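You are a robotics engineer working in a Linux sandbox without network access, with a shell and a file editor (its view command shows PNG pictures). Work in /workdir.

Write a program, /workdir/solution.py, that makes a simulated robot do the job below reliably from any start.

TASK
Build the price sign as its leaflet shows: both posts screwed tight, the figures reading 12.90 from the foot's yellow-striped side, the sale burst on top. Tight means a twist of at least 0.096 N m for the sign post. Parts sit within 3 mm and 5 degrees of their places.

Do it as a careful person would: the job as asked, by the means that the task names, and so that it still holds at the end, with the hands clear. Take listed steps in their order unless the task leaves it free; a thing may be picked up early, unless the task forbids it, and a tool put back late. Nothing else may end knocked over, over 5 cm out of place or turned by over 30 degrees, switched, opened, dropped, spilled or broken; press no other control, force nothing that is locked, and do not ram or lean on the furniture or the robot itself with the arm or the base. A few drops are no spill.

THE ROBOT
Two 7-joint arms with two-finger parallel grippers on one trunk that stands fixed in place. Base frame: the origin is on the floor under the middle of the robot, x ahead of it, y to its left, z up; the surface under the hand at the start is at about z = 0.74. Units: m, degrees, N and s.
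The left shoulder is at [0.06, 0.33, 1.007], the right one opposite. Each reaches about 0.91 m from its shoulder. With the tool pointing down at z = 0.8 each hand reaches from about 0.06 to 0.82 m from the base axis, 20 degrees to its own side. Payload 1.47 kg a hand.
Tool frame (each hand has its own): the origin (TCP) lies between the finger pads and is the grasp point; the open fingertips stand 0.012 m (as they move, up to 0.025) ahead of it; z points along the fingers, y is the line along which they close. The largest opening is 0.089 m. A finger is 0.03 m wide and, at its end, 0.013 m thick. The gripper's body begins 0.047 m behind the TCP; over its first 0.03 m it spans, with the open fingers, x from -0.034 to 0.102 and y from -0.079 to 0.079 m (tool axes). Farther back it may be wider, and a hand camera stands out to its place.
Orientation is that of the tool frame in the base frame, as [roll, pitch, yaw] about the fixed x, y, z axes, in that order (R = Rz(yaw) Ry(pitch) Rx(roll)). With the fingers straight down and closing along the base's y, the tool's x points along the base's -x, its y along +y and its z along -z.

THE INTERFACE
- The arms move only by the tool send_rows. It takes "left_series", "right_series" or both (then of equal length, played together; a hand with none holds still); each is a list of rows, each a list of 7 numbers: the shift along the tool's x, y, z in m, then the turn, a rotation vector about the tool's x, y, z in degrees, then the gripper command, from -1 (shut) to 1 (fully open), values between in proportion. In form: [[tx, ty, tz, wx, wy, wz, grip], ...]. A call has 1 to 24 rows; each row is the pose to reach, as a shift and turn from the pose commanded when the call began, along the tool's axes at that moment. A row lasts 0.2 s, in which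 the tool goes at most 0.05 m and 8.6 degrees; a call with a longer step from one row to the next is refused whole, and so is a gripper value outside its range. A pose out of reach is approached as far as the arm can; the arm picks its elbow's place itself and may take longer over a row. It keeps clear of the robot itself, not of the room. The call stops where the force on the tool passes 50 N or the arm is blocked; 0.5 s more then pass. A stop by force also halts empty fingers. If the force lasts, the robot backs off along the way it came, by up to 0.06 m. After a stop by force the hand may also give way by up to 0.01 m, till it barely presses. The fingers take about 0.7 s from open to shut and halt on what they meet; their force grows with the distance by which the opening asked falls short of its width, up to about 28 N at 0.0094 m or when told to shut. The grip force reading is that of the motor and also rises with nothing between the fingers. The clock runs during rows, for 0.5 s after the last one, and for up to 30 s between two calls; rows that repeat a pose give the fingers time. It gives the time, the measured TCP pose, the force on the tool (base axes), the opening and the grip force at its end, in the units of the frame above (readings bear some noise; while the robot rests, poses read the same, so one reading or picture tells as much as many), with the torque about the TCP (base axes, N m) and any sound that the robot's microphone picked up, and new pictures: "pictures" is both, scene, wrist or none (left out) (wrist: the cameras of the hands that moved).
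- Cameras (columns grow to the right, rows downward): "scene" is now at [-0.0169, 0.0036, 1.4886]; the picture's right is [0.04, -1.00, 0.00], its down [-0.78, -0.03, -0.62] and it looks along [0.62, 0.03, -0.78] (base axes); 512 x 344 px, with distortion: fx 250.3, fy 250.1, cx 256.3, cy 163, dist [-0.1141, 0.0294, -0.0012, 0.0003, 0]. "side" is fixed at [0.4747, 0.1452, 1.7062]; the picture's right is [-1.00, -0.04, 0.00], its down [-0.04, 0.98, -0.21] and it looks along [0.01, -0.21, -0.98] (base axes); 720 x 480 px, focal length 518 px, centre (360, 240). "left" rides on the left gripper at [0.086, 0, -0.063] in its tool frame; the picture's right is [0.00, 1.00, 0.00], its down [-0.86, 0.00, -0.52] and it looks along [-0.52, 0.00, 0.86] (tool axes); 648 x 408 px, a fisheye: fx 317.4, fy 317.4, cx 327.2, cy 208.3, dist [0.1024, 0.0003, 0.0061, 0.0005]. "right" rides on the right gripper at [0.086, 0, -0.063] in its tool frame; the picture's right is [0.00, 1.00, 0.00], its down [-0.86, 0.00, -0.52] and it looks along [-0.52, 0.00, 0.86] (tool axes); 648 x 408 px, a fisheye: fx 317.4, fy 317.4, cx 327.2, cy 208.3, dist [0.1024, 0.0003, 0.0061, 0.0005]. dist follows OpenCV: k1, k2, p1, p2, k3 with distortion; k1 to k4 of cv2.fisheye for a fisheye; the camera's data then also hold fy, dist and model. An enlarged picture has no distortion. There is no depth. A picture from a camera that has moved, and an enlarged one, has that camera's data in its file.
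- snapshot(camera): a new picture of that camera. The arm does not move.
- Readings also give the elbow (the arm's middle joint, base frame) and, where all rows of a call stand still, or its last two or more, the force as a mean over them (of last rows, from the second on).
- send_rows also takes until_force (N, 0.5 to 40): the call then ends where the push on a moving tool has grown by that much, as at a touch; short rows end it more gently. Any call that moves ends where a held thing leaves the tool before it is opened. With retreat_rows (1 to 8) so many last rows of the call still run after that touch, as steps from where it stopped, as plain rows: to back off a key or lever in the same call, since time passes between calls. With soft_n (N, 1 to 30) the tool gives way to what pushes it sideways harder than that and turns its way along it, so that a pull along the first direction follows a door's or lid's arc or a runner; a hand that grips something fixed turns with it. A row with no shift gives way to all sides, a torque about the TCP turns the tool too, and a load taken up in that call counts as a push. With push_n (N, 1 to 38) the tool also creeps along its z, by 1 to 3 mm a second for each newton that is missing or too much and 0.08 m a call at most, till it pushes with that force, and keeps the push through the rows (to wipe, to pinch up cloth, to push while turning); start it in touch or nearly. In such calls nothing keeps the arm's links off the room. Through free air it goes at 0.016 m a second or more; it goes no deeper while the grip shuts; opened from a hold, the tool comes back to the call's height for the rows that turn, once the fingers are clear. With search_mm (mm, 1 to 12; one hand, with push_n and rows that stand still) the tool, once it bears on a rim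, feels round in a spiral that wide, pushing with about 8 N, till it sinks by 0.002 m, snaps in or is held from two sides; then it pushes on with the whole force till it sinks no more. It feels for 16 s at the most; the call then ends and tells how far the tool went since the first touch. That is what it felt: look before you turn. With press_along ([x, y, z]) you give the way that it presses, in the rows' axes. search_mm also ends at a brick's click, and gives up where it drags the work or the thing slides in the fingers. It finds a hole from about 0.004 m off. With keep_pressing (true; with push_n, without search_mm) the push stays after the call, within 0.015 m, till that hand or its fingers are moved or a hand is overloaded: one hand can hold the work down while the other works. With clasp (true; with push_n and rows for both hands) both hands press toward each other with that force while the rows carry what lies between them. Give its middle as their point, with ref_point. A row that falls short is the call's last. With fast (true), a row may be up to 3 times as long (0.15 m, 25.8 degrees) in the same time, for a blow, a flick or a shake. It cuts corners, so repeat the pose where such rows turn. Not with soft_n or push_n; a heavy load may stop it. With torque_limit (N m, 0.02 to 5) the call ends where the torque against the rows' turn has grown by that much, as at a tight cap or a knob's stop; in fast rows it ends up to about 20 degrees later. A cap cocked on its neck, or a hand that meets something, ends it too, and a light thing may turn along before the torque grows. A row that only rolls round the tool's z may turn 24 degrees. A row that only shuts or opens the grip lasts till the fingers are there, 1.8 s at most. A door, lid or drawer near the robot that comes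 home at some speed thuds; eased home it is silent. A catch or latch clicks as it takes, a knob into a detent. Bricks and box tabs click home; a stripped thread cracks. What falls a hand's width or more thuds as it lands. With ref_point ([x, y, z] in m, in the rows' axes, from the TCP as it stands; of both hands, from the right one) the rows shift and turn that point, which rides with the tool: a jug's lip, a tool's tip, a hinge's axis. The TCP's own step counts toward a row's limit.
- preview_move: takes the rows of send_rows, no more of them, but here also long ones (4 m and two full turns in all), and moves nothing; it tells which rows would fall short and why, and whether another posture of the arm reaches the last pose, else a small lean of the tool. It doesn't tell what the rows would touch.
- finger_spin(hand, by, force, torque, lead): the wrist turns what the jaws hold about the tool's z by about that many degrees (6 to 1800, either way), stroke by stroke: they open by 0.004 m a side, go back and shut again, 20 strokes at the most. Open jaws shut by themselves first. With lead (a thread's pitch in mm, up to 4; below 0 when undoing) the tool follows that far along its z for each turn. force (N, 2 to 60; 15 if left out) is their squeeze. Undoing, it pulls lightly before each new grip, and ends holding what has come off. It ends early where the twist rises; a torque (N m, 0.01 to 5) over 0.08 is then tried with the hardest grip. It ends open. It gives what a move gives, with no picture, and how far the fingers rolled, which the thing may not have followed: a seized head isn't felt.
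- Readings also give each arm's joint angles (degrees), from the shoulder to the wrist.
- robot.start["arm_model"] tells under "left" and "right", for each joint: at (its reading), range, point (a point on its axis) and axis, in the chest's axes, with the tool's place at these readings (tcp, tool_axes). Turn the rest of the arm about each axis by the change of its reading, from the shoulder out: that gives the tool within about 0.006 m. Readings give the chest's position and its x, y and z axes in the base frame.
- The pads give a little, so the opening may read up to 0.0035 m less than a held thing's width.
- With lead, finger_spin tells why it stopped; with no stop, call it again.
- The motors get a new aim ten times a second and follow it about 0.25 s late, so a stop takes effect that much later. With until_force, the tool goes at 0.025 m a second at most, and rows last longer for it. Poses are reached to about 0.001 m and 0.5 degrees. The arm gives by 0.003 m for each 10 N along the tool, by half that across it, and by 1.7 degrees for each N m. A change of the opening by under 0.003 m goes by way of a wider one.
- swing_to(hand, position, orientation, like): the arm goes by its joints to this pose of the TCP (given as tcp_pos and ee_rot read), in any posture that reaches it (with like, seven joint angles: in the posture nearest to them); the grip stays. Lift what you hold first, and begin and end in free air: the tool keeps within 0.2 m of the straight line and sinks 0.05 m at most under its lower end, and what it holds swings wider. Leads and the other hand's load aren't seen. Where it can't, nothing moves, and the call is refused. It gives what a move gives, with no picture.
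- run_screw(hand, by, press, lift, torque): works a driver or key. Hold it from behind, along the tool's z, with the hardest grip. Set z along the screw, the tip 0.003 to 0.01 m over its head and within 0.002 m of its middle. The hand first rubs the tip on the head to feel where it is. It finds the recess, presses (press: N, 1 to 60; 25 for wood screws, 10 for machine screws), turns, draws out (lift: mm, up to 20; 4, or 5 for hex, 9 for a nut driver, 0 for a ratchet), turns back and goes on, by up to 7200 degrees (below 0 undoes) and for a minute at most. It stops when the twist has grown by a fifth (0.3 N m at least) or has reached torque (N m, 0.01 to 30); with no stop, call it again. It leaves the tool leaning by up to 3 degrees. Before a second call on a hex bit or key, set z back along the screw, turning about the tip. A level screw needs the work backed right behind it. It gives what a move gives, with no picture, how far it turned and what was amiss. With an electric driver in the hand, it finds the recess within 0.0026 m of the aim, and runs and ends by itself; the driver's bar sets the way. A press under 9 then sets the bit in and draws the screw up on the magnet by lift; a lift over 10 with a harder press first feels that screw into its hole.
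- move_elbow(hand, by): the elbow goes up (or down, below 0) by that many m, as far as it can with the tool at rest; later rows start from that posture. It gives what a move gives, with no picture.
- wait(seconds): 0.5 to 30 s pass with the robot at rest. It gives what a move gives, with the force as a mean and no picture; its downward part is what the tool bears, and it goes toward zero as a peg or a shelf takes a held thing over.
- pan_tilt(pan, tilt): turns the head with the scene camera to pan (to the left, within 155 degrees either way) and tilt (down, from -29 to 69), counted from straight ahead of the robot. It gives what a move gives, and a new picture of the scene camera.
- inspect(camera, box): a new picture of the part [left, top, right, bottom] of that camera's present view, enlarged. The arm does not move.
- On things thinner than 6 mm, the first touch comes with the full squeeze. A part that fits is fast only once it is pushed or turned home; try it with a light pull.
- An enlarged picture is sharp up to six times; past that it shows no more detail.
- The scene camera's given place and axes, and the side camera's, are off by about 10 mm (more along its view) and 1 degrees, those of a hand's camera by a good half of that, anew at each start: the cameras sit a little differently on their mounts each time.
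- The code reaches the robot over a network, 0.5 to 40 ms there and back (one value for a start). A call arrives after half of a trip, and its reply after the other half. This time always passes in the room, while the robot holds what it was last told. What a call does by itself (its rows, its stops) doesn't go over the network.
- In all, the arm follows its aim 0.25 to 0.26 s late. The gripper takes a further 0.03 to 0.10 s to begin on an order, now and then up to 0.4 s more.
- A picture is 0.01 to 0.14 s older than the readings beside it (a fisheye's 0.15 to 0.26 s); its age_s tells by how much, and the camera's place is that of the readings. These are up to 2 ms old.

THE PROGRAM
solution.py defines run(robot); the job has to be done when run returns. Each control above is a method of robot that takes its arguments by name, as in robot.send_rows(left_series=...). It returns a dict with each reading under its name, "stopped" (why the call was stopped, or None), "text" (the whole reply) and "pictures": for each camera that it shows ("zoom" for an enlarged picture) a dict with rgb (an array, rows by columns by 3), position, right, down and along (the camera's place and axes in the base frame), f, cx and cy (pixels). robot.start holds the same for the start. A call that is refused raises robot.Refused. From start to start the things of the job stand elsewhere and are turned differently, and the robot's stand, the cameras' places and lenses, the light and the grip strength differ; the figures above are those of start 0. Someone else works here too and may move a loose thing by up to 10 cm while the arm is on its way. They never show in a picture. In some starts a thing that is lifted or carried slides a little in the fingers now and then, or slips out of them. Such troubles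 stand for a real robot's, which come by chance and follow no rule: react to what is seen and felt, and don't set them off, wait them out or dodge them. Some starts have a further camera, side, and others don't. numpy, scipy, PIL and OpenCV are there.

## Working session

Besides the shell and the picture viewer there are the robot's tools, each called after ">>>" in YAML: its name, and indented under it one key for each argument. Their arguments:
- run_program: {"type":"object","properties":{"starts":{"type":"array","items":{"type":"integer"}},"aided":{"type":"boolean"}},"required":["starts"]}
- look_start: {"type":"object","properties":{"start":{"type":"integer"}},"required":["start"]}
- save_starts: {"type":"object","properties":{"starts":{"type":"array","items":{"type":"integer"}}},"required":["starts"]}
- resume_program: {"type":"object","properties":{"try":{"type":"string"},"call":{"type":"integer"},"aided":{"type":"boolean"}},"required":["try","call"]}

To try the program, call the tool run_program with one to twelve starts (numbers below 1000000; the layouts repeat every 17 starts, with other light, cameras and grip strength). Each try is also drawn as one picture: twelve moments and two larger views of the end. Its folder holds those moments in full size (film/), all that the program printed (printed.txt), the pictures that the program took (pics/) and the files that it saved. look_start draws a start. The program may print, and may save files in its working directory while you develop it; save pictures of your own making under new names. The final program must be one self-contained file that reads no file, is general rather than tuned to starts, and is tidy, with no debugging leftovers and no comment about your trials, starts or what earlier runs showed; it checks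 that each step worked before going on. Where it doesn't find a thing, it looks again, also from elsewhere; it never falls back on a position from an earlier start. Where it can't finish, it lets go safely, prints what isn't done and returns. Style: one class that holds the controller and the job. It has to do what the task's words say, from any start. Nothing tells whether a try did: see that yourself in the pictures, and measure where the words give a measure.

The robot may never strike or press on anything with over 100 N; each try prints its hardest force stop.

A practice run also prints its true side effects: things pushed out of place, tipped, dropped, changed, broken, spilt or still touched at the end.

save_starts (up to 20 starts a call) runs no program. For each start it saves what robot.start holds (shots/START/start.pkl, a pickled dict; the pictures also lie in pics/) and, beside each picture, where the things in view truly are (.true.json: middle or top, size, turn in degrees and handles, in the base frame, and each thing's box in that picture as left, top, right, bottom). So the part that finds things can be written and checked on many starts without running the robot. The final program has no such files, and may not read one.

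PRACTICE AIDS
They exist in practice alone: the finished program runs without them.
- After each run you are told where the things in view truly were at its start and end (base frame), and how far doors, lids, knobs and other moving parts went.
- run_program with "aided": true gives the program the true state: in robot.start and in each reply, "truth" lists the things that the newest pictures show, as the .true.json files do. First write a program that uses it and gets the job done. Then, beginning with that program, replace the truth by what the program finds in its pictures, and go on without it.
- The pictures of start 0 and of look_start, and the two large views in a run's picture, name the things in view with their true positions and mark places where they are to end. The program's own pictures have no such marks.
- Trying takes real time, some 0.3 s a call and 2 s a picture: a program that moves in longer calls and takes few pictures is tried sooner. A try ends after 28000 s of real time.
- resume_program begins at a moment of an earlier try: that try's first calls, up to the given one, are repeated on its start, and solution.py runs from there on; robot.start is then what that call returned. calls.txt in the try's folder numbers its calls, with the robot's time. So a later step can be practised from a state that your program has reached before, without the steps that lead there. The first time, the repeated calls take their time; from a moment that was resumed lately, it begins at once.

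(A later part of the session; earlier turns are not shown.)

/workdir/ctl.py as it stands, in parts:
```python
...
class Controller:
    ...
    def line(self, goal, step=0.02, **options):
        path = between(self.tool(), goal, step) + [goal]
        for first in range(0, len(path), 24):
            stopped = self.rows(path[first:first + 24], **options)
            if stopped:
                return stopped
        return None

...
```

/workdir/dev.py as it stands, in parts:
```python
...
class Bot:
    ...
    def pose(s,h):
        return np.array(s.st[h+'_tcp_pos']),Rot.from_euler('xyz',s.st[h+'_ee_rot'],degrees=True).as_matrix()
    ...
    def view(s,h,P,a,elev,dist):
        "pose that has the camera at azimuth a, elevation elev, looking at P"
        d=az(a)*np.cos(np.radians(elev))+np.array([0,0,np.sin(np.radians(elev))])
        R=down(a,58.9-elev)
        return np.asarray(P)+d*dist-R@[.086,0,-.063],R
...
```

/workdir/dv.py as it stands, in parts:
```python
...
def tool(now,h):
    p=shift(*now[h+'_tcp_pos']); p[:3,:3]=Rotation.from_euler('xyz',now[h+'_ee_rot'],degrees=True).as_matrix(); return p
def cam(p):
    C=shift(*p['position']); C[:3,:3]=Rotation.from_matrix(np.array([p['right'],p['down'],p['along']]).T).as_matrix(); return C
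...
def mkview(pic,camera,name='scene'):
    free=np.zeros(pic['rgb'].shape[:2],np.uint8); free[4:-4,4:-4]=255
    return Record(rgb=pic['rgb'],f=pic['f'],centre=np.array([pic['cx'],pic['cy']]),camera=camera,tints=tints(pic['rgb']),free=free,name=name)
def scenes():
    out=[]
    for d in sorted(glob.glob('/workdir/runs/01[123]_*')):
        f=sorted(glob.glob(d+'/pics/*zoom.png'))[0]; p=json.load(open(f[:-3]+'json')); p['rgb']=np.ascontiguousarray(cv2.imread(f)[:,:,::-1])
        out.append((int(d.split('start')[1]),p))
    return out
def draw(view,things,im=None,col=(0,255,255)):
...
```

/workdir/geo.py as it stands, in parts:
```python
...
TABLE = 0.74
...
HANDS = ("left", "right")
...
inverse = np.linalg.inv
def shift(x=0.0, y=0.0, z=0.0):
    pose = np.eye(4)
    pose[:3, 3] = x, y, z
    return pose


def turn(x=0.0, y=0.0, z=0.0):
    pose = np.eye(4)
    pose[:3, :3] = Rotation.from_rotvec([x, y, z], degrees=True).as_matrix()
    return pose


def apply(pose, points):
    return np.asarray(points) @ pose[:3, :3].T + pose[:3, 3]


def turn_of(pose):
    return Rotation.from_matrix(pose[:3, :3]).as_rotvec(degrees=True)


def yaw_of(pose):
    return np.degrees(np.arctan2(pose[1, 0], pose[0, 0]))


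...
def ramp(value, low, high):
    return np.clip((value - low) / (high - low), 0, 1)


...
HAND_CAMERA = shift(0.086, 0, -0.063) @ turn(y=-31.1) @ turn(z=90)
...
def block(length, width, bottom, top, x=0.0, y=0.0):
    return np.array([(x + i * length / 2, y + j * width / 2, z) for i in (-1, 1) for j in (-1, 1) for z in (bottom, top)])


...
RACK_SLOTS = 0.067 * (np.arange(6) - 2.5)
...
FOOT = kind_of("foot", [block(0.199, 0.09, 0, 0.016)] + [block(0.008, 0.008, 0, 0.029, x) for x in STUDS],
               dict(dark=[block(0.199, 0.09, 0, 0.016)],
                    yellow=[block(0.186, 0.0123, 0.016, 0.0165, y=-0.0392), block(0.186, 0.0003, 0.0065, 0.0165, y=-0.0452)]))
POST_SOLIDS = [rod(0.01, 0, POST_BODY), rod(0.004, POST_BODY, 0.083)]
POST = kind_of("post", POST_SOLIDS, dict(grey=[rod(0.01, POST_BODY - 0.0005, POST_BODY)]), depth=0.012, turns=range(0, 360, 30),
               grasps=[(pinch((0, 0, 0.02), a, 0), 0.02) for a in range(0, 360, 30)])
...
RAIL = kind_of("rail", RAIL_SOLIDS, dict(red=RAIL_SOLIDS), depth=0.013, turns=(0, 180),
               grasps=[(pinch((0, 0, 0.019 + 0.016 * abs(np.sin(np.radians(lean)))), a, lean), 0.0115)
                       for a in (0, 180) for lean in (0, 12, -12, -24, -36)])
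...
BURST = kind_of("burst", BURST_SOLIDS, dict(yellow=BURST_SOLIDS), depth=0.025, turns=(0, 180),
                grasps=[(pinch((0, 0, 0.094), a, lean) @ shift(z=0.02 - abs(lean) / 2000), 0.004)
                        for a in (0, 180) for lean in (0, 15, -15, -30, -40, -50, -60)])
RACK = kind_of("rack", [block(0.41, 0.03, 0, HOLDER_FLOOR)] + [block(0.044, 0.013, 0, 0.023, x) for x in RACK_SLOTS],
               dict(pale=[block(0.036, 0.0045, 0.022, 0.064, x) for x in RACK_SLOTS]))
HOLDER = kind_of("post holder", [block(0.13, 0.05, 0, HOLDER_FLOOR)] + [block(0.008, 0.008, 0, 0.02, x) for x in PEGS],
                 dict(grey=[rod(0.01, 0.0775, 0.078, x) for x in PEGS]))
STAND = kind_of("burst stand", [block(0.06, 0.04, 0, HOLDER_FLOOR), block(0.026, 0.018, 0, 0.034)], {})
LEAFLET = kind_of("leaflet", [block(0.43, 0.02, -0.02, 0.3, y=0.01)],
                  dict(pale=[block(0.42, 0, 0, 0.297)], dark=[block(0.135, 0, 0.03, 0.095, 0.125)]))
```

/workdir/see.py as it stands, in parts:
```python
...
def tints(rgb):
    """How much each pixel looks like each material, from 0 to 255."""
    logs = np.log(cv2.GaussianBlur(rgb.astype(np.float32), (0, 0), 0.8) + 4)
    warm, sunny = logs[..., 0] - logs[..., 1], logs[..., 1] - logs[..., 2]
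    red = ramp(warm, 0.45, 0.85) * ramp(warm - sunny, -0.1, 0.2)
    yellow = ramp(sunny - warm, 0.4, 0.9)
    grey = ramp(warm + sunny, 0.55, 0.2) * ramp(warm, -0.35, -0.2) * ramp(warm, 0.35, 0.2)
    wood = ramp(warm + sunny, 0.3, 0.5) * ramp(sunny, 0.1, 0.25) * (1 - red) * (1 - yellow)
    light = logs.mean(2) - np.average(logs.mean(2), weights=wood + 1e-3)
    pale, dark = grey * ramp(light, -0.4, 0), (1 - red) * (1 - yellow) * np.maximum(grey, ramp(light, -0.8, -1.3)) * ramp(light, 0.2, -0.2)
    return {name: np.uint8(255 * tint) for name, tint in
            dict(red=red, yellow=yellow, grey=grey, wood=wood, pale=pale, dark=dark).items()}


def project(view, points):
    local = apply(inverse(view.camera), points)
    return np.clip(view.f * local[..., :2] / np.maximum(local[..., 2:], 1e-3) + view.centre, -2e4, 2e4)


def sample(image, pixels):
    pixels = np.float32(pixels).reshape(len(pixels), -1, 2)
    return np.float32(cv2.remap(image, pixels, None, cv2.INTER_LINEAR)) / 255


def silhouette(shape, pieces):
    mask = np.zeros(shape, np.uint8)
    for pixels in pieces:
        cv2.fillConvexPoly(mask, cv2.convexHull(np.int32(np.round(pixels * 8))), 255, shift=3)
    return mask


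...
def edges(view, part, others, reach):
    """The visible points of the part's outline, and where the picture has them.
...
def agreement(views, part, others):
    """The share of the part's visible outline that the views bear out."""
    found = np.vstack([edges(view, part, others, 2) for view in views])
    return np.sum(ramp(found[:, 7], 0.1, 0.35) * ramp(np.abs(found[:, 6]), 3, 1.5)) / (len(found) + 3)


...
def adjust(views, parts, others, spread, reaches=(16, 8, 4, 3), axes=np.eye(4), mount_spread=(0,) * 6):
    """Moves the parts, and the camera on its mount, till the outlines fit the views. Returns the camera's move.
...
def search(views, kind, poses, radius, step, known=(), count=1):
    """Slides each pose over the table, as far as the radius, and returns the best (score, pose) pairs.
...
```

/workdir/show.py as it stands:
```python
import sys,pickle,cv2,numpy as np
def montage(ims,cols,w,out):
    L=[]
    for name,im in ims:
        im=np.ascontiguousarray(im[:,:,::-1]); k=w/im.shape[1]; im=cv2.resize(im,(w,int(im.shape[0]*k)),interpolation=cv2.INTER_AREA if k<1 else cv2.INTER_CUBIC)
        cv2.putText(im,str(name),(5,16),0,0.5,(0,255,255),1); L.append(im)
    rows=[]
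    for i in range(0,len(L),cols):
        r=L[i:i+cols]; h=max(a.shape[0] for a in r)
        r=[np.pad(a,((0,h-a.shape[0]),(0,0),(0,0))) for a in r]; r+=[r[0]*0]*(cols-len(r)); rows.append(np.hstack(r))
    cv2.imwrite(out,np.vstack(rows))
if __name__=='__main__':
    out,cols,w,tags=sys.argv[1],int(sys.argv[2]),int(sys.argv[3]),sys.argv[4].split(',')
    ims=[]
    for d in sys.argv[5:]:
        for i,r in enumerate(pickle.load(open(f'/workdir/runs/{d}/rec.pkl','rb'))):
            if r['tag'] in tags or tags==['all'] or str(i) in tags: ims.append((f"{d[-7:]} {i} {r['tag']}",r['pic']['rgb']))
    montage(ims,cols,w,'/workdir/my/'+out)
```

```bash
cd /workdir; python3 - <<'E'
s=open('see.py').read()
old=s[s.index("    warm, sunny = logs"):s.index("    return {name")]
new='''    warm, sunny, light = logs[..., 0] - logs[..., 1], logs[..., 1] - logs[..., 2], logs.mean(2)
    table = (np.abs(warm - 0.26) < 0.18) & (np.abs(sunny - 0.43) < 0.22)
    if not table.any():
        table = ~table
    warm, sunny, light = (value + usual - np.median(value[table]) for value, usual in ((warm, 0.22), (sunny, 0.4), (light, 0)))
    red = ramp(warm, 0.45, 0.85) * ramp(warm - sunny, -0.1, 0.2)
    yellow = ramp(sunny - warm, 0.4, 0.9) * ramp(warm, -0.25, -0.1)
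    grey = ramp(warm + sunny, 0.52, 0.22) * ramp(warm, -0.35, -0.2) * ramp(warm, 0.35, 0.2)
    wood = ramp(warm + sunny, 0.3, 0.5) * ramp(sunny, 0.1, 0.25) * ramp(warm, 0, 0.1) * (1 - red) * (1 - yellow)
    pale, dark = grey * ramp(light, -0.5, -0.1), grey * ramp(light, 0.3, -0.1)
'''
s=s.replace(old,new); open('see.py','w').write(s)
E
cat > /tmp/t.py <<'E'
import sys; sys.path.insert(0,'/workdir')
from dv import *
S=scenes()[:15]; ims=[]
def find(v,kind,base,step,sym,known,count=3):
    c=search([v],kind,[shift(.55,0,TABLE)@turn(z=a)@base for a in np.arange(0,sym,step)],.45,.004,known,count)
    out=[]
    for sc,p in c:
        o=p@inverse(base)
        s2,p2=search([v],kind,[o@turn(z=a)@base for a in np.arange(-3,3.1,1)*step/2],.03,.002,known)[0]
        t=Record(kind=kind,pose=p2); adjust([v],[t],[],(5,5,0,0,0,3),(3,3)); out.append((s2,sc,agreement([v],t,[]),t))
    out.sort(key=lambda o:-o[0]); return out
for s,p in S:
    v=mkview(p,cam(p)); known=[]; line=f'{s:2d} '; t0=time.time()
    for kind,base,step,sym in((LEAFLET,turn(x=-27),10,360),(RACK,np.eye(4),6,180),(FOOT,np.eye(4),12,360),(RAIL,np.eye(4),8,180),(BURST,shift(z=.008),20,180),(HOLDER,np.eye(4),10,180)):
        o=find(v,kind,base,step,sym,known); known.append(o[0][3])
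        oth=[x[0] for x in o[1:] if np.linalg.norm(x[3].pose[:3,3]-o[0][3].pose[:3,3])>.03]
        line+=f'| {kind.name[:4]} {o[0][1]:.2f}>{o[0][0]:.2f} ({max(oth,default=0):.2f}) a{o[0][2]:.2f} {yaw_of(o[0][3].pose):4.0f} '
    print(line,round(time.time()-t0,1)); ims.append((s,draw(v,known)[:280,40:440]))
montage(ims,5,400,'my/a.png')
E
python3 /tmp/t.py
```

```text
 0 | leaf 0.28>0.23 (0.00) a0.00  110 | rack 0.55>0.79 (0.67) a0.93  136 | foot 0.59>0.71 (0.00) a0.79  168 | rail 0.54>0.70 (0.00) a0.84  134 | burs 0.77>0.72 (0.00) a0.86  132 | post 0.67>0.69 (0.50) a0.00   45  7.0
 2 | leaf 0.26>0.24 (0.20) a0.27  -35 | rack 0.49>0.72 (0.60) a0.86  135 | foot 0.69>0.68 (0.00) a0.61  -38 | rail 0.56>0.82 (0.00) a0.86  130 | burs 0.35>0.74 (0.00) a0.78  132 | post 0.69>0.71 (0.45) a0.00   45  6.2
 3 | leaf 0.24>0.14 (0.08) a0.00  130 | rack 0.57>0.81 (0.70) a0.89  135 | foot 0.53>0.67 (0.00) a0.73  -64 | rail 0.64>0.83 (0.00) a0.92  126 | burs 0.50>0.74 (0.00) a0.87  132 | post 0.77>0.78 (0.43) a0.00   45  5.1
35 | leaf 0.24>0.35 (0.23) a0.19   40 | rack 0.68>0.65 (0.59) a0.79  136 | foot 0.47>0.64 (0.00) a0.57  -54 | rail 0.64>0.76 (0.00) a0.85  152 | burs 0.40>0.74 (0.00) a0.68  139 | post 0.60>0.66 (0.46) a0.00   45  5.3
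38 | leaf 0.25>0.18 (0.13) a0.00  130 | rack 0.62>0.81 (0.69) a0.91  135 | foot 0.68>0.64 (0.00) a0.66  -36 | rail 0.79>0.78 (0.00) a0.90  114 | burs 0.65>0.74 (0.00) a0.74  133 | post 0.60>0.56 (0.33) a0.00   45  5.2
39 | leaf 0.26>0.24 (0.22) a0.00  130 | rack 0.57>0.80 (0.69) a0.88  135 | foot 0.51>0.59 (0.00) a0.57  107 | rail 0.71>0.79 (0.00) a0.90  136 | burs 0.73>0.72 (0.00) a0.82  132 | post 0.68>0.77 (0.49) a0.00   45  5.2
40 | leaf 0.25>0.27 (0.23) a0.14  -95 | rack 0.73>0.74 (0.63) a0.89  133 | foot 0.07>0.07 (0.00) a0.19  132 | rail 0.55>0.80 (0.00) a0.72   50 | burs 0.07>0.10 (0.10) a0.27   10 | post 0.27>0.21 (0.20) a0.00  135  4.9
41 | leaf 0.27>0.29 (0.17) a0.14  -75 | rack 0.48>0.76 (0.64) a0.87  135 | foot 0.10>0.10 (0.09) a0.11  -36 | rail 0.61>0.84 (0.00) a0.93  123 | burs 0.62>0.59 (0.00) a0.83  133 | post 0.45>0.37 (0.37) a0.00    0  4.8
42 | leaf 0.24>0.24 (0.17) a0.17 -145 | rack 0.73>0.72 (0.63) a0.88  137 | foot 0.54>0.65 (0.00) a0.68  -39 | rail 0.58>0.74 (0.00) a0.91   48 | burs 0.42>0.75 (0.00) a0.72  139 | post 0.61>0.65 (0.40) a0.00   45  4.8
43 | leaf 0.37>0.26 (0.25) a0.00  120 | rack 0.58>0.77 (0.68) a0.90  136 | foot 0.45>0.67 (0.00) a0.76   54 | rail 0.59>0.82 (0.00) a0.90  140 | burs 0.13>0.18 (0.15) a0.27  -11 | post 0.38>0.30 (0.30) a0.00  155  4.6
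44 | leaf 0.26>0.25 (0.21) a0.11  -74 | rack 0.51>0.80 (0.69) a0.92  135 | foot 0.10>0.09 (0.09) a0.14  155 | rail 0.58>0.83 (0.00) a0.90  116 | burs 0.27>0.32 (0.00) a0.38  150 | post 0.66>0.67 (0.59) a0.00   45  4.4
45 | leaf 0.27>0.19 (0.12) a0.28  138 | rack 0.38>0.30 (0.24) a0.40  139 | foot 0.58>0.71 (0.00) a0.76  144 | rail 0.60>0.82 (0.00) a0.92  127 | burs 0.76>0.73 (0.00) a0.70  133 | post 0.72>0.74 (0.41) a0.00   45  4.5
46 | leaf 0.25>0.08 (0.08) a0.00   90 | rack 0.54>0.72 (0.62) a0.80  135 | foot 0.58>0.66 (0.00) a0.78  165 | rail 0.63>0.86 (0.00) a0.90  107 | burs 0.46>0.72 (0.00) a0.83  133 | post 0.66>0.69 (0.49) a0.00   45  4.2
48 | leaf 0.24>0.24 (0.23) a0.00  120 | rack 0.57>0.81 (0.70) a0.92  135 | foot 0.48>0.60 (0.00) a0.74  -18 | rail 0.70>0.79 (0.00) a0.90  139 | burs 0.39>0.45 (0.00) a0.51  149 | post 0.66>0.70 (0.41) a0.00   45  4.7
50 | leaf 0.26>0.22 (0.13) a0.12  -35 | rack 0.50>0.72 (0.62) a0.85  134 | foot 0.55>0.71 (0.00) a0.75  -36 | rail 0.64>0.82 (0.00) a0.91  127 | burs 0.70>0.74 (0.00) a0.75  132 | post 0.71>0.78 (0.50) a0.00   45  4.5
```

```bash
cd /workdir; sed -i 's/dict(pale=\[block(0.42, 0, 0, 0.297)\], dark=\[block(0.135, 0, 0.03, 0.095, 0.125)\])/dict(pale=[block(0.42, 0, 0, 0.11)], ink=[block(0.135, 0, 0.03, 0.092, 0.125)])/' geo.py; sed -i 's/pale=pale, dark=dark)/pale=pale, dark=dark, ink=1 - pale)/' see.py; python3 /tmp/t.py
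```

```text
 0 | leaf 0.29>0.30 (0.26) a0.60  -47 | rack 0.55>0.79 (0.67) a0.93  136 | foot 0.59>0.71 (0.00) a0.79  168 | rail 0.54>0.70 (0.00) a0.84  134 | burs 0.79>0.73 (0.00) a0.86  132 | post 0.67>0.69 (0.39) a0.00   45  3.6
 2 | leaf 0.28>0.40 (0.31) a0.63  -42 | rack 0.49>0.72 (0.61) a0.86  135 | foot 0.67>0.66 (0.00) a0.61  -38 | rail 0.56>0.82 (0.00) a0.86  130 | burs 0.35>0.74 (0.00) a0.78  132 | post 0.69>0.71 (0.41) a0.00   45  3.7
 3 | leaf 0.25>0.31 (0.31) a0.38  -45 | rack 0.57>0.81 (0.70) a0.89  135 | foot 0.53>0.67 (0.00) a0.73  -64 | rail 0.64>0.83 (0.00) a0.92  126 | burs 0.46>0.74 (0.00) a0.87  132 | post 0.77>0.78 (0.57) a0.00   45  3.3
35 | leaf 0.33>0.48 (0.20) a0.63  -41 | rack 0.68>0.65 (0.59) a0.79  136 | foot 0.45>0.63 (0.00) a0.57  -54 | rail 0.64>0.76 (0.00) a0.85  152 | burs 0.40>0.74 (0.00) a0.68  139 | post 0.57>0.65 (0.31) a0.00   45  3.6
38 | leaf 0.22>0.32 (0.00) a0.63  -46 | rack 0.62>0.81 (0.69) a0.91  135 | foot 0.70>0.66 (0.00) a0.66  -36 | rail 0.79>0.78 (0.00) a0.90  114 | burs 0.65>0.74 (0.00) a0.74  133 | post 0.60>0.56 (0.33) a0.00   45  3.9
39 | leaf 0.24>0.34 (0.24) a0.60  -44 | rack 0.57>0.80 (0.69) a0.88  135 | foot 0.51>0.59 (0.00) a0.57  107 | rail 0.71>0.79 (0.00) a0.90  136 | burs 0.73>0.72 (0.00) a0.82  132 | post 0.68>0.77 (0.40) a0.00   45  3.9
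40 | leaf 0.33>0.31 (0.23) a0.58  -40 | rack 0.73>0.75 (0.64) a0.89  133 | foot 0.47>0.61 (0.00) a0.65  101 | rail 0.55>0.80 (0.00) a0.72   50 | burs 0.56>0.71 (0.00) a0.77  131 | post 0.40>0.39 (0.39) a0.00  105  3.4
41 | leaf 0.24>0.32 (0.30) a0.44  -45 | rack 0.48>0.76 (0.64) a0.87  135 | foot 0.52>0.65 (0.00) a0.67  -60 | rail 0.61>0.84 (0.00) a0.93  123 | burs 0.74>0.75 (0.00) a0.84  133 | post 0.72>0.61 (0.39) a0.00   45  3.7
42 | leaf 0.33>0.33 (0.00) a0.64  -39 | rack 0.73>0.72 (0.63) a0.88  137 | foot 0.54>0.65 (0.00) a0.68  -39 | rail 0.58>0.74 (0.00) a0.91   48 | burs 0.42>0.75 (0.00) a0.72  139 | post 0.50>0.56 (0.38) a0.00   45  3.7
43 | leaf 0.33>0.34 (0.24) a0.67  -51 | rack 0.58>0.77 (0.68) a0.90  136 | foot 0.47>0.67 (0.00) a0.76   54 | rail 0.59>0.82 (0.00) a0.90  140 | burs 0.76>0.73 (0.00) a0.83  133 | post 0.38>0.30 (0.30) a0.00  155  3.3
44 | leaf 0.25>0.36 (0.21) a0.64  -45 | rack 0.51>0.80 (0.69) a0.92  135 | foot 0.48>0.58 (0.00) a0.73  -39 | rail 0.59>0.83 (0.00) a0.90  116 | burs 0.74>0.70 (0.00) a0.88  132 | post 0.75>0.73 (0.40) a0.00   45  3.6
45 | leaf 0.35>0.38 (0.20) a0.65  -40 | rack 0.68>0.69 (0.61) a0.91  136 | foot 0.58>0.71 (0.00) a0.76  144 | rail 0.60>0.82 (0.00) a0.92  127 | burs 0.76>0.73 (0.00) a0.70  133 | post 0.72>0.74 (0.41) a0.00   45  4.6
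46 | leaf 0.29>0.25 (0.19) a0.27  -43 | rack 0.54>0.72 (0.62) a0.80  135 | foot 0.58>0.66 (0.00) a0.78  165 | rail 0.63>0.86 (0.00) a0.90  107 | burs 0.46>0.72 (0.00) a0.83  133 | post 0.64>0.70 (0.42) a0.00   45  3.9
48 | leaf 0.24>0.35 (0.00) a0.63  -44 | rack 0.57>0.81 (0.70) a0.92  135 | foot 0.45>0.67 (0.00) a0.74  -18 | rail 0.70>0.79 (0.00) a0.90  139 | burs 0.46>0.72 (0.00) a0.82  132 | post 0.48>0.50 (0.41) a0.00   45  3.5
50 | leaf 0.30>0.37 (0.00) a0.69  -46 | rack 0.50>0.72 (0.62) a0.85  134 | foot 0.55>0.71 (0.00) a0.75  -36 | rail 0.64>0.82 (0.00) a0.91  127 | burs 0.70>0.74 (0.00) a0.75  132 | post 0.71>0.78 (0.40) a0.00   45  4.8
```

```bash
cd /workdir; sed -i 's/dict(pale=\[block(0.42, 0, 0, 0.11)\]/dict(pale=[block(0.42, 0, 0, 0.03)]/; s/dict(dark=\[block(0.199, 0.09, 0, 0.016)\],/dict(dark=[block(0.199, 0.078, 0, 0.016, y=0.006)],/; s/dict(grey=\[rod(0.01, 0.0775/dict(pale=[rod(0.01, 0.0775/; s/dict(grey=\[rod(0.01, POST_BODY - 0.0005/dict(pale=[rod(0.01, POST_BODY - 0.0005/' geo.py; sed -i 's/(LEAFLET,turn(x=-27),10,360)/(LEAFLET,turn(x=-27),6,360)/; s/o=find(v,kind,base,step,sym,known)/o=find(v,kind,base,step,sym,[k for k in known if k.kind is not FOOT or kind is BURST])/' /tmp/t.py; python3 /tmp/t.py | cut -c1-200
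cat > /tmp/c.py <<'E'
import sys; sys.path.insert(0,'/workdir')
from dv import *
import dv
np.set_printoptions(precision=2)
rng=np.random.default_rng(0); glyph=[]
for run in sorted(glob.glob('/workdir/runs/009_*')):
    R=pickle.load(open(run+'/rec.pkl','rb')); T={t['name']:t for r in R for t in r['truth']}
    P=lambda n:shift(*T[n]['centre'][:2],.74)@turn(z=T[n]['yaw'])
    true=[P('sign foot'),P('figure rail'),P('figure one tile')@shift(x=.0335)]
    for h in HANDS:
        V=[]
        for r in R:
            if r['cam']!=h: continue
            v=mkview(r['pic'],tool(r['now'],h)@HAND_CAMERA,h); t=tool(r['now'],h)
            v.free&=~silhouette(v.free.shape,[project(v,apply(t,block(.04,.04,-.05,.016,y=s*.06))) for s in(-1,1)]); V.append(v); v.tag=r['tag']
        e=shift(*rng.normal(0,.012,2),0)
        parts=[Record(kind=k,pose=e@p@turn(z=rng.normal(0,1.5))) for k,p in zip((FOOT,RAIL,RACK),true)]; t0=time.time()
        m=adjust(V,parts[:2],parts,(25,25,0,0,0,4),(80,60,40,24),mount_spread=(7,7,7,.5,.5,.5))
        m=m@adjust(V,parts,parts,(25,25,0,0,0,4),(40,24,12,6,3,3),mount_spread=(7,7,7,1,1,1))
        print(run[-2:],h[0],len(V),(m[:3,3]*1000).round(1),turn_of(m).round(2),*[np.r_[(p.pose-q)[:2,3]*1000,yaw_of(inverse(q)@p.pose)].round(1) for p,q in zip(parts,true)],[round(agreement(V,p,[o for o in parts if o is not p]),2) for p in parts],round(time.time()-t0,1))
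        if run[-2:]=='30':
          for x in RACK_SLOTS:
            best=max(V,key=lambda v:-apply(inverse(parts[2].pose@shift(x)),v.camera[:3,3])[1]*(v.free[tuple(np.clip(project(v,apply(parts[2].pose,(x,0,.04))),0,647).astype(int)[::-1])]>0))
            X,Z=np.meshgrid(np.arange(-.02,.02,.0002),np.arange(.06,0,-.0002)); im=np.uint8(255*sample(best.rgb,project(best,apply(parts[2].pose@shift(x,0,.008),np.dstack([X,0*X-.00225,Z])))))
            im[::25,::3]=(0,255,255); im[::3,::25]=(0,255,255); glyph.append((h,im))
montage(glyph,6,300,'my/a.png')
E
python3 /tmp/c.py
```

```text
 0 | leaf 0.38>0.61 (0.47) a0.73  -45 | rack 0.55>0.79 (0.67) a0.93  136 | foot 0.64>0.77 (0.00) a0.92  168 | rail 0.54>0.70 (0.00) a0.84  134 | burs 0.79>0.73 (0.00) a0.86  132 | post 0.72>0.72 (0.40
 2 | leaf 0.34>0.67 (0.00) a0.71  -43 | rack 0.49>0.72 (0.61) a0.86  135 | foot 0.73>0.72 (0.00) a0.76  -38 | rail 0.56>0.82 (0.00) a0.86  130 | burs 0.35>0.74 (0.00) a0.78  132 | post 0.67>0.70 (0.39
 3 | leaf 0.50>0.61 (0.47) a0.74  -43 | rack 0.57>0.81 (0.70) a0.89  135 | foot 0.57>0.71 (0.00) a0.92  -64 | rail 0.65>0.83 (0.00) a0.92  126 | burs 0.50>0.74 (0.00) a0.87  132 | post 0.76>0.78 (0.42
35 | leaf 0.38>0.66 (0.00) a0.72  -41 | rack 0.68>0.65 (0.59) a0.79  136 | foot 0.46>0.67 (0.00) a0.75  -54 | rail 0.64>0.76 (0.00) a0.85  152 | burs 0.40>0.74 (0.00) a0.68  139 | post 0.63>0.67 (0.51
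38 | leaf 0.45>0.58 (0.43) a0.75  -46 | rack 0.62>0.81 (0.69) a0.91  135 | foot 0.55>0.71 (0.00) a0.83  -36 | rail 0.79>0.78 (0.00) a0.90  114 | burs 0.65>0.74 (0.00) a0.74  133 | post 0.66>0.60 (0.44
39 | leaf 0.53>0.64 (0.45) a0.77  -44 | rack 0.57>0.80 (0.69) a0.88  135 | foot 0.53>0.62 (0.00) a0.70  105 | rail 0.77>0.84 (0.00) a0.91  136 | burs 0.73>0.72 (0.00) a0.82  132 | post 0.69>0.75 (0.38
40 | leaf 0.48>0.59 (0.46) a0.74  -38 | rack 0.73>0.75 (0.64) a0.89  133 | foot 0.50>0.65 (0.00) a0.83  101 | rail 0.55>0.80 (0.00) a0.72   50 | burs 0.56>0.71 (0.00) a0.77  131 | post 0.38>0.37 (0.36
41 | leaf 0.38>0.60 (0.43) a0.77  -41 | rack 0.48>0.76 (0.64) a0.87  135 | foot 0.58>0.69 (0.00) a0.84  -60 | rail 0.61>0.84 (0.00) a0.93  123 | burs 0.75>0.75 (0.00) a0.84  133 | post 0.70>0.61 (0.37
42 | leaf 0.50>0.63 (0.46) a0.77  -38 | rack 0.73>0.72 (0.63) a0.88  137 | foot 0.59>0.69 (0.00) a0.89  -40 | rail 0.58>0.74 (0.00) a0.91   48 | burs 0.42>0.75 (0.00) a0.72  139 | post 0.48>0.50 (0.40
43 | leaf 0.54>0.61 (0.46) a0.77  -50 | rack 0.58>0.77 (0.68) a0.90  136 | foot 0.60>0.72 (0.00) a0.89   54 | rail 0.59>0.82 (0.00) a0.90  140 | burs 0.76>0.73 (0.00) a0.83  133 | post 0.45>0.47 (0.39
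44 | leaf 0.37>0.61 (0.44) a0.76  -44 | rack 0.51>0.80 (0.69) a0.92  135 | foot 0.52>0.62 (0.00) a0.92  -39 | rail 0.59>0.83 (0.00) a0.90  116 | burs 0.74>0.70 (0.00) a0.88  132 | post 0.75>0.74 (0.40
45 | leaf 0.50>0.64 (0.47) a0.76  -40 | rack 0.68>0.69 (0.61) a0.91  136 | foot 0.63>0.76 (0.00) a0.90  144 | rail 0.64>0.83 (0.00) a0.92  127 | burs 0.76>0.73 (0.00) a0.70  133 | post 0.72>0.74 (0.50
46 | leaf 0.46>0.52 (0.47) a0.68  -37 | rack 0.54>0.72 (0.62) a0.80  135 | foot 0.62>0.71 (0.00) a0.90  165 | rail 0.63>0.86 (0.00) a0.90  107 | burs 0.46>0.72 (0.00) a0.83  133 | post 0.61>0.66 (0.42
48 | leaf 0.33>0.61 (0.45) a0.78  -43 | rack 0.57>0.81 (0.70) a0.92  135 | foot 0.50>0.72 (0.00) a0.92  -18 | rail 0.70>0.79 (0.00) a0.90  139 | burs 0.46>0.72 (0.00) a0.82  132 | post 0.43>0.44 (0.40
50 | leaf 0.54>0.67 (0.46) a0.77  -46 | rack 0.50>0.72 (0.62) a0.85  134 | foot 0.59>0.75 (0.00) a0.91  -36 | rail 0.67>0.82 (0.00) a0.91  127 | burs 0.70>0.74 (0.00) a0.75  132 | post 0.66>0.72 (0.38
17 l 11 [  1.7  -5.3 -13.2] [-0.14  0.8  -0.39] [0.6 1.6 1.3] [0.8 1.  0.3] [0.8 0.7 0.6] [np.float64(0.68), np.float64(0.63), np.float64(0.79)] 3.6
17 r 6 [  5.2   0.6 -13.4] [-0.52  0.03  0.25] [ 3.2  4.8 -0.9] [ 0.9 -0.2 -0.3] [ 0.9  0.7 -0. ] [np.float64(0.49), np.float64(0.79), np.float64(0.83)] 1.3
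18 l 10 [-2.9  2.3  7.4] [-0.03  0.17 -0.  ] [ 0.9 -1.4 -0.3] [ 1.8 -0.5  0.3] [ 1.3 -0.7 -0.2] [np.float64(0.64), np.float64(0.88), np.float64(0.7)] 2.9
18 r 6 [-3.  -5.9 -7.7] [ 0.24  0.09 -1.31] [-3.7  2.1  0.9] [-1.2  1.3  1.4] [0.3 0.5 0.8] [np.float64(0.93), np.float64(0.7), np.float64(0.74)] 1.8
22 l 10 [-1.4  6.7 -5.2] [ 0.15 -0.78 -0.08] [ 0.7 -0.6  0. ] [ 0.6 -0.2 -0.1] [-0.2  0.4 -0.3] [np.float64(0.73), np.float64(0.88), np.float64(0.77)] 3.2
22 r 6 [-1.6 -1.1 -5. ] [ 0.26 -0.17 -0.45] [-1.2  1.2  1.2] [-0.3 -0.1  0.8] [0.3 0.5 0.6] [np.float64(0.72), np.float64(0.71), np.float64(0.79)] 1.9
23 l 11 [ 1.7 -4.9  8.7] [ 0.29 -0.27  0.  ] [-0.2  0.6  0.3] [-1.2 -0.6  0.6] [0.6 1.1 0.3] [np.float64(0.68), np.float64(0.85), np.float64(0.73)] 2.6
23 r 6 [ 2.6 -2.  -9.4] [-0.04  0.47 -0.74] [4.3 2.7 0. ] [ 0.3 -0.1  0.5] [0.7 1.1 0.1] [np.float64(0.58), np.float64(0.95), np.float64(0.78)] 1.4
30 l 11 [ 3.4  0.5 -6.2] [0.68 0.01 0.2 ] [-0.4  1.   0.4] [ 0.1 -0.1 -0.3] [-18.8  20.1  -0.2] [np.float64(0.81), np.float64(0.8), np.float64(0.26)] 2.5
30 r 6 [  4.6  -1.  -11.1] [-0.07 -0.12 -0.47] [-2.5  1.2  0.1] [0.  0.6 0.1] [0.5 0.6 0.3] [np.float64(0.93), np.float64(0.61), np.float64(0.81)] 1.2
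33 l 10 [ 2.8  5.2 -0.4] [-0.58  0.12 -0.07] [ 0.3 -1.2 -0.7] [ 0.8 -0.3 -0.4] [ 0.1  0.3 -0.4] [np.float64(0.77), np.float64(0.72), np.float64(0.7)] 2.6
33 r 6 [-2.2  4.3  0.1] [ 0.15 -0.1   0.06] [-1.6  0.7 -0.3] [-0.1  0.3  0.1] [0.5 0.4 0.1] [np.float64(0.85), np.float64(0.8), np.float64(0.73)] 1.3
```

View /workdir/my/a.png

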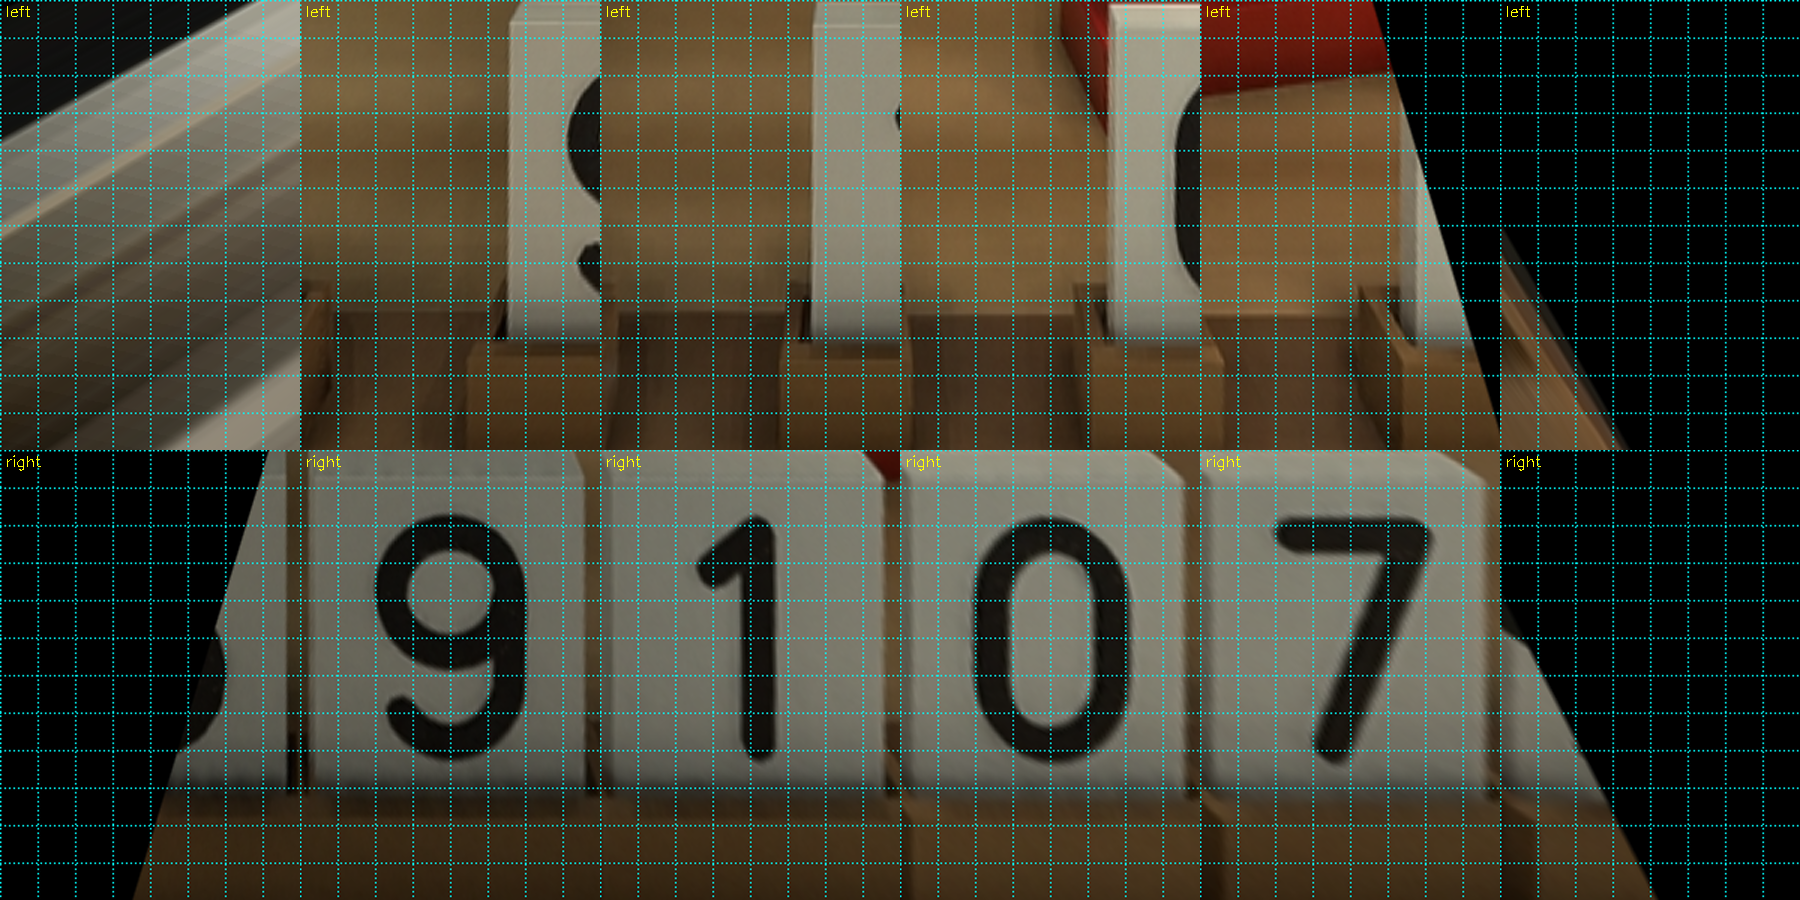

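```bash
cd /workdir; cat >> dv.py <<'E'
def drawe(view,part,others=(),reach=6,im=None,k=1):
    im=view.rgb.copy() if im is None else im
    e=edges(view,part,[o for o in others if o is not part],reach)
    if not len(e): return im
    u=project(view,e[:,:3]); n=project(view,e[:,:3]+1e-9*e[:,3:6])-u; n/=np.linalg.norm(n,axis=1,keepdims=True)+1e-30
    for a,b,o,c in zip(u,n,e[:,6],e[:,7]):
        cv2.circle(im,tuple(np.int32(a*8).tolist()),int(10*k),(0,255,0) if c>.25 and abs(o)<2 else (0,255,255) if c>.25 else (255,0,255),-1,cv2.LINE_AA,3)
        if c>.25: cv2.line(im,tuple(np.int32(a*8).tolist()),tuple(np.int32((a+b*o)*8).tolist()),(255,255,255),1,cv2.LINE_AA,3)
    return im
E
cat > /tmp/c.py <<'E'
import sys; sys.path.insert(0,'/workdir')
from dv import *
np.set_printoptions(precision=2)
ims=[]
for run in sorted(glob.glob('/workdir/runs/009_*'))[:4]:
    R=pickle.load(open(run+'/rec.pkl','rb')); T={t['name']:t for r in R for t in r['truth']}
    P=lambda n:shift(*T[n]['centre'][:2],.74)@turn(z=T[n]['yaw'])
    true=[P('sign foot'),P('figure rail'),P('figure one tile')@shift(x=.0335)]
    for h in HANDS:
        V=[]
        for r in R:
            if r['cam']!=h: continue
            v=mkview(r['pic'],tool(r['now'],h)@HAND_CAMERA,h); t=tool(r['now'],h)
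            v.free&=~silhouette(v.free.shape,[project(v,apply(t,block(.04,.04,-.05,.016,y=s*.06))) for s in(-1,1)]); V.append(v); v.tag=r['tag']
        parts=[Record(kind=k,pose=p) for k,p in zip((FOOT,RAIL,RACK),true)]; t0=time.time()
        m=adjust(V,parts,parts,(25,25,0,0,0,4),(40,24,12,6,3,3),mount_spread=(7,7,7,1,1,1))
        print(run[-2:],h[0],len(V),(m[:3,3]*1000).round(1),turn_of(m).round(2),*[np.r_[(p.pose-q)[:2,3]*1000,yaw_of(inverse(q)@p.pose)].round(1) for p,q in zip(parts,true)],np.array([agreement(V,p,[o for o in parts if o is not p]) for p in parts]),round(time.time()-t0,1))
        if run[-2:] in('17','23'):
          for v in sorted(V,key=lambda v:-len(edges(v,parts[0],[],3)))[:2 if h=='left' else 1]:
            im=None
            for p in parts: im=drawe(v,p,parts,8,im)
            ims.append((run[-2:]+h,im))
montage(ims,3,648,'my/a.png')
E
python3 /tmp/c.py
```

```text
17 l 11 [  1.7  -5.3 -13.2] [-0.14  0.79 -0.37] [0.5 1.6 1.3] [0.8 0.9 0.3] [0.8 0.7 0.6] [0.68 0.64 0.79] 1.4
17 r 6 [  5.2   0.6 -13.3] [-0.52  0.03  0.25] [ 3.2  4.8 -0.9] [ 0.9 -0.2 -0.3] [ 0.9  0.7 -0. ] [0.5  0.79 0.83] 0.9
18 l 10 [-2.7  2.3  7.3] [-0.03  0.15 -0.  ] [ 0.8 -1.4 -0.3] [ 1.8 -0.5  0.3] [ 1.3 -0.7 -0.2] [0.63 0.87 0.69] 1.4
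18 r 6 [-3.1 -5.9 -7.7] [ 0.23  0.1  -1.3 ] [-3.7  2.1  0.9] [-1.1  1.3  1.4] [0.2 0.5 0.8] [0.92 0.7  0.74] 0.8
22 l 10 [-1.4  6.7 -5.2] [ 0.15 -0.79 -0.08] [ 0.7 -0.6  0. ] [ 0.6 -0.2 -0.1] [-0.2  0.4 -0.3] [0.73 0.88 0.77] 1.2
22 r 6 [-1.6 -1.  -5. ] [ 0.27 -0.17 -0.45] [-1.2  1.1  1.2] [-0.3 -0.1  0.8] [0.3 0.5 0.6] [0.72 0.72 0.79] 0.8
23 l 11 [ 1.6 -4.9  8.7] [ 0.29 -0.27  0.  ] [-0.1  0.6  0.3] [-1.2 -0.6  0.6] [0.6 1.  0.3] [0.68 0.85 0.73] 1.4
23 r 6 [ 2.5 -1.7 -9.3] [ 0.01  0.47 -0.73] [4.2 2.6 0. ] [0.3 0.  0.5] [0.7 1.1 0.1] [0.59 0.95 0.77] 0.8
```

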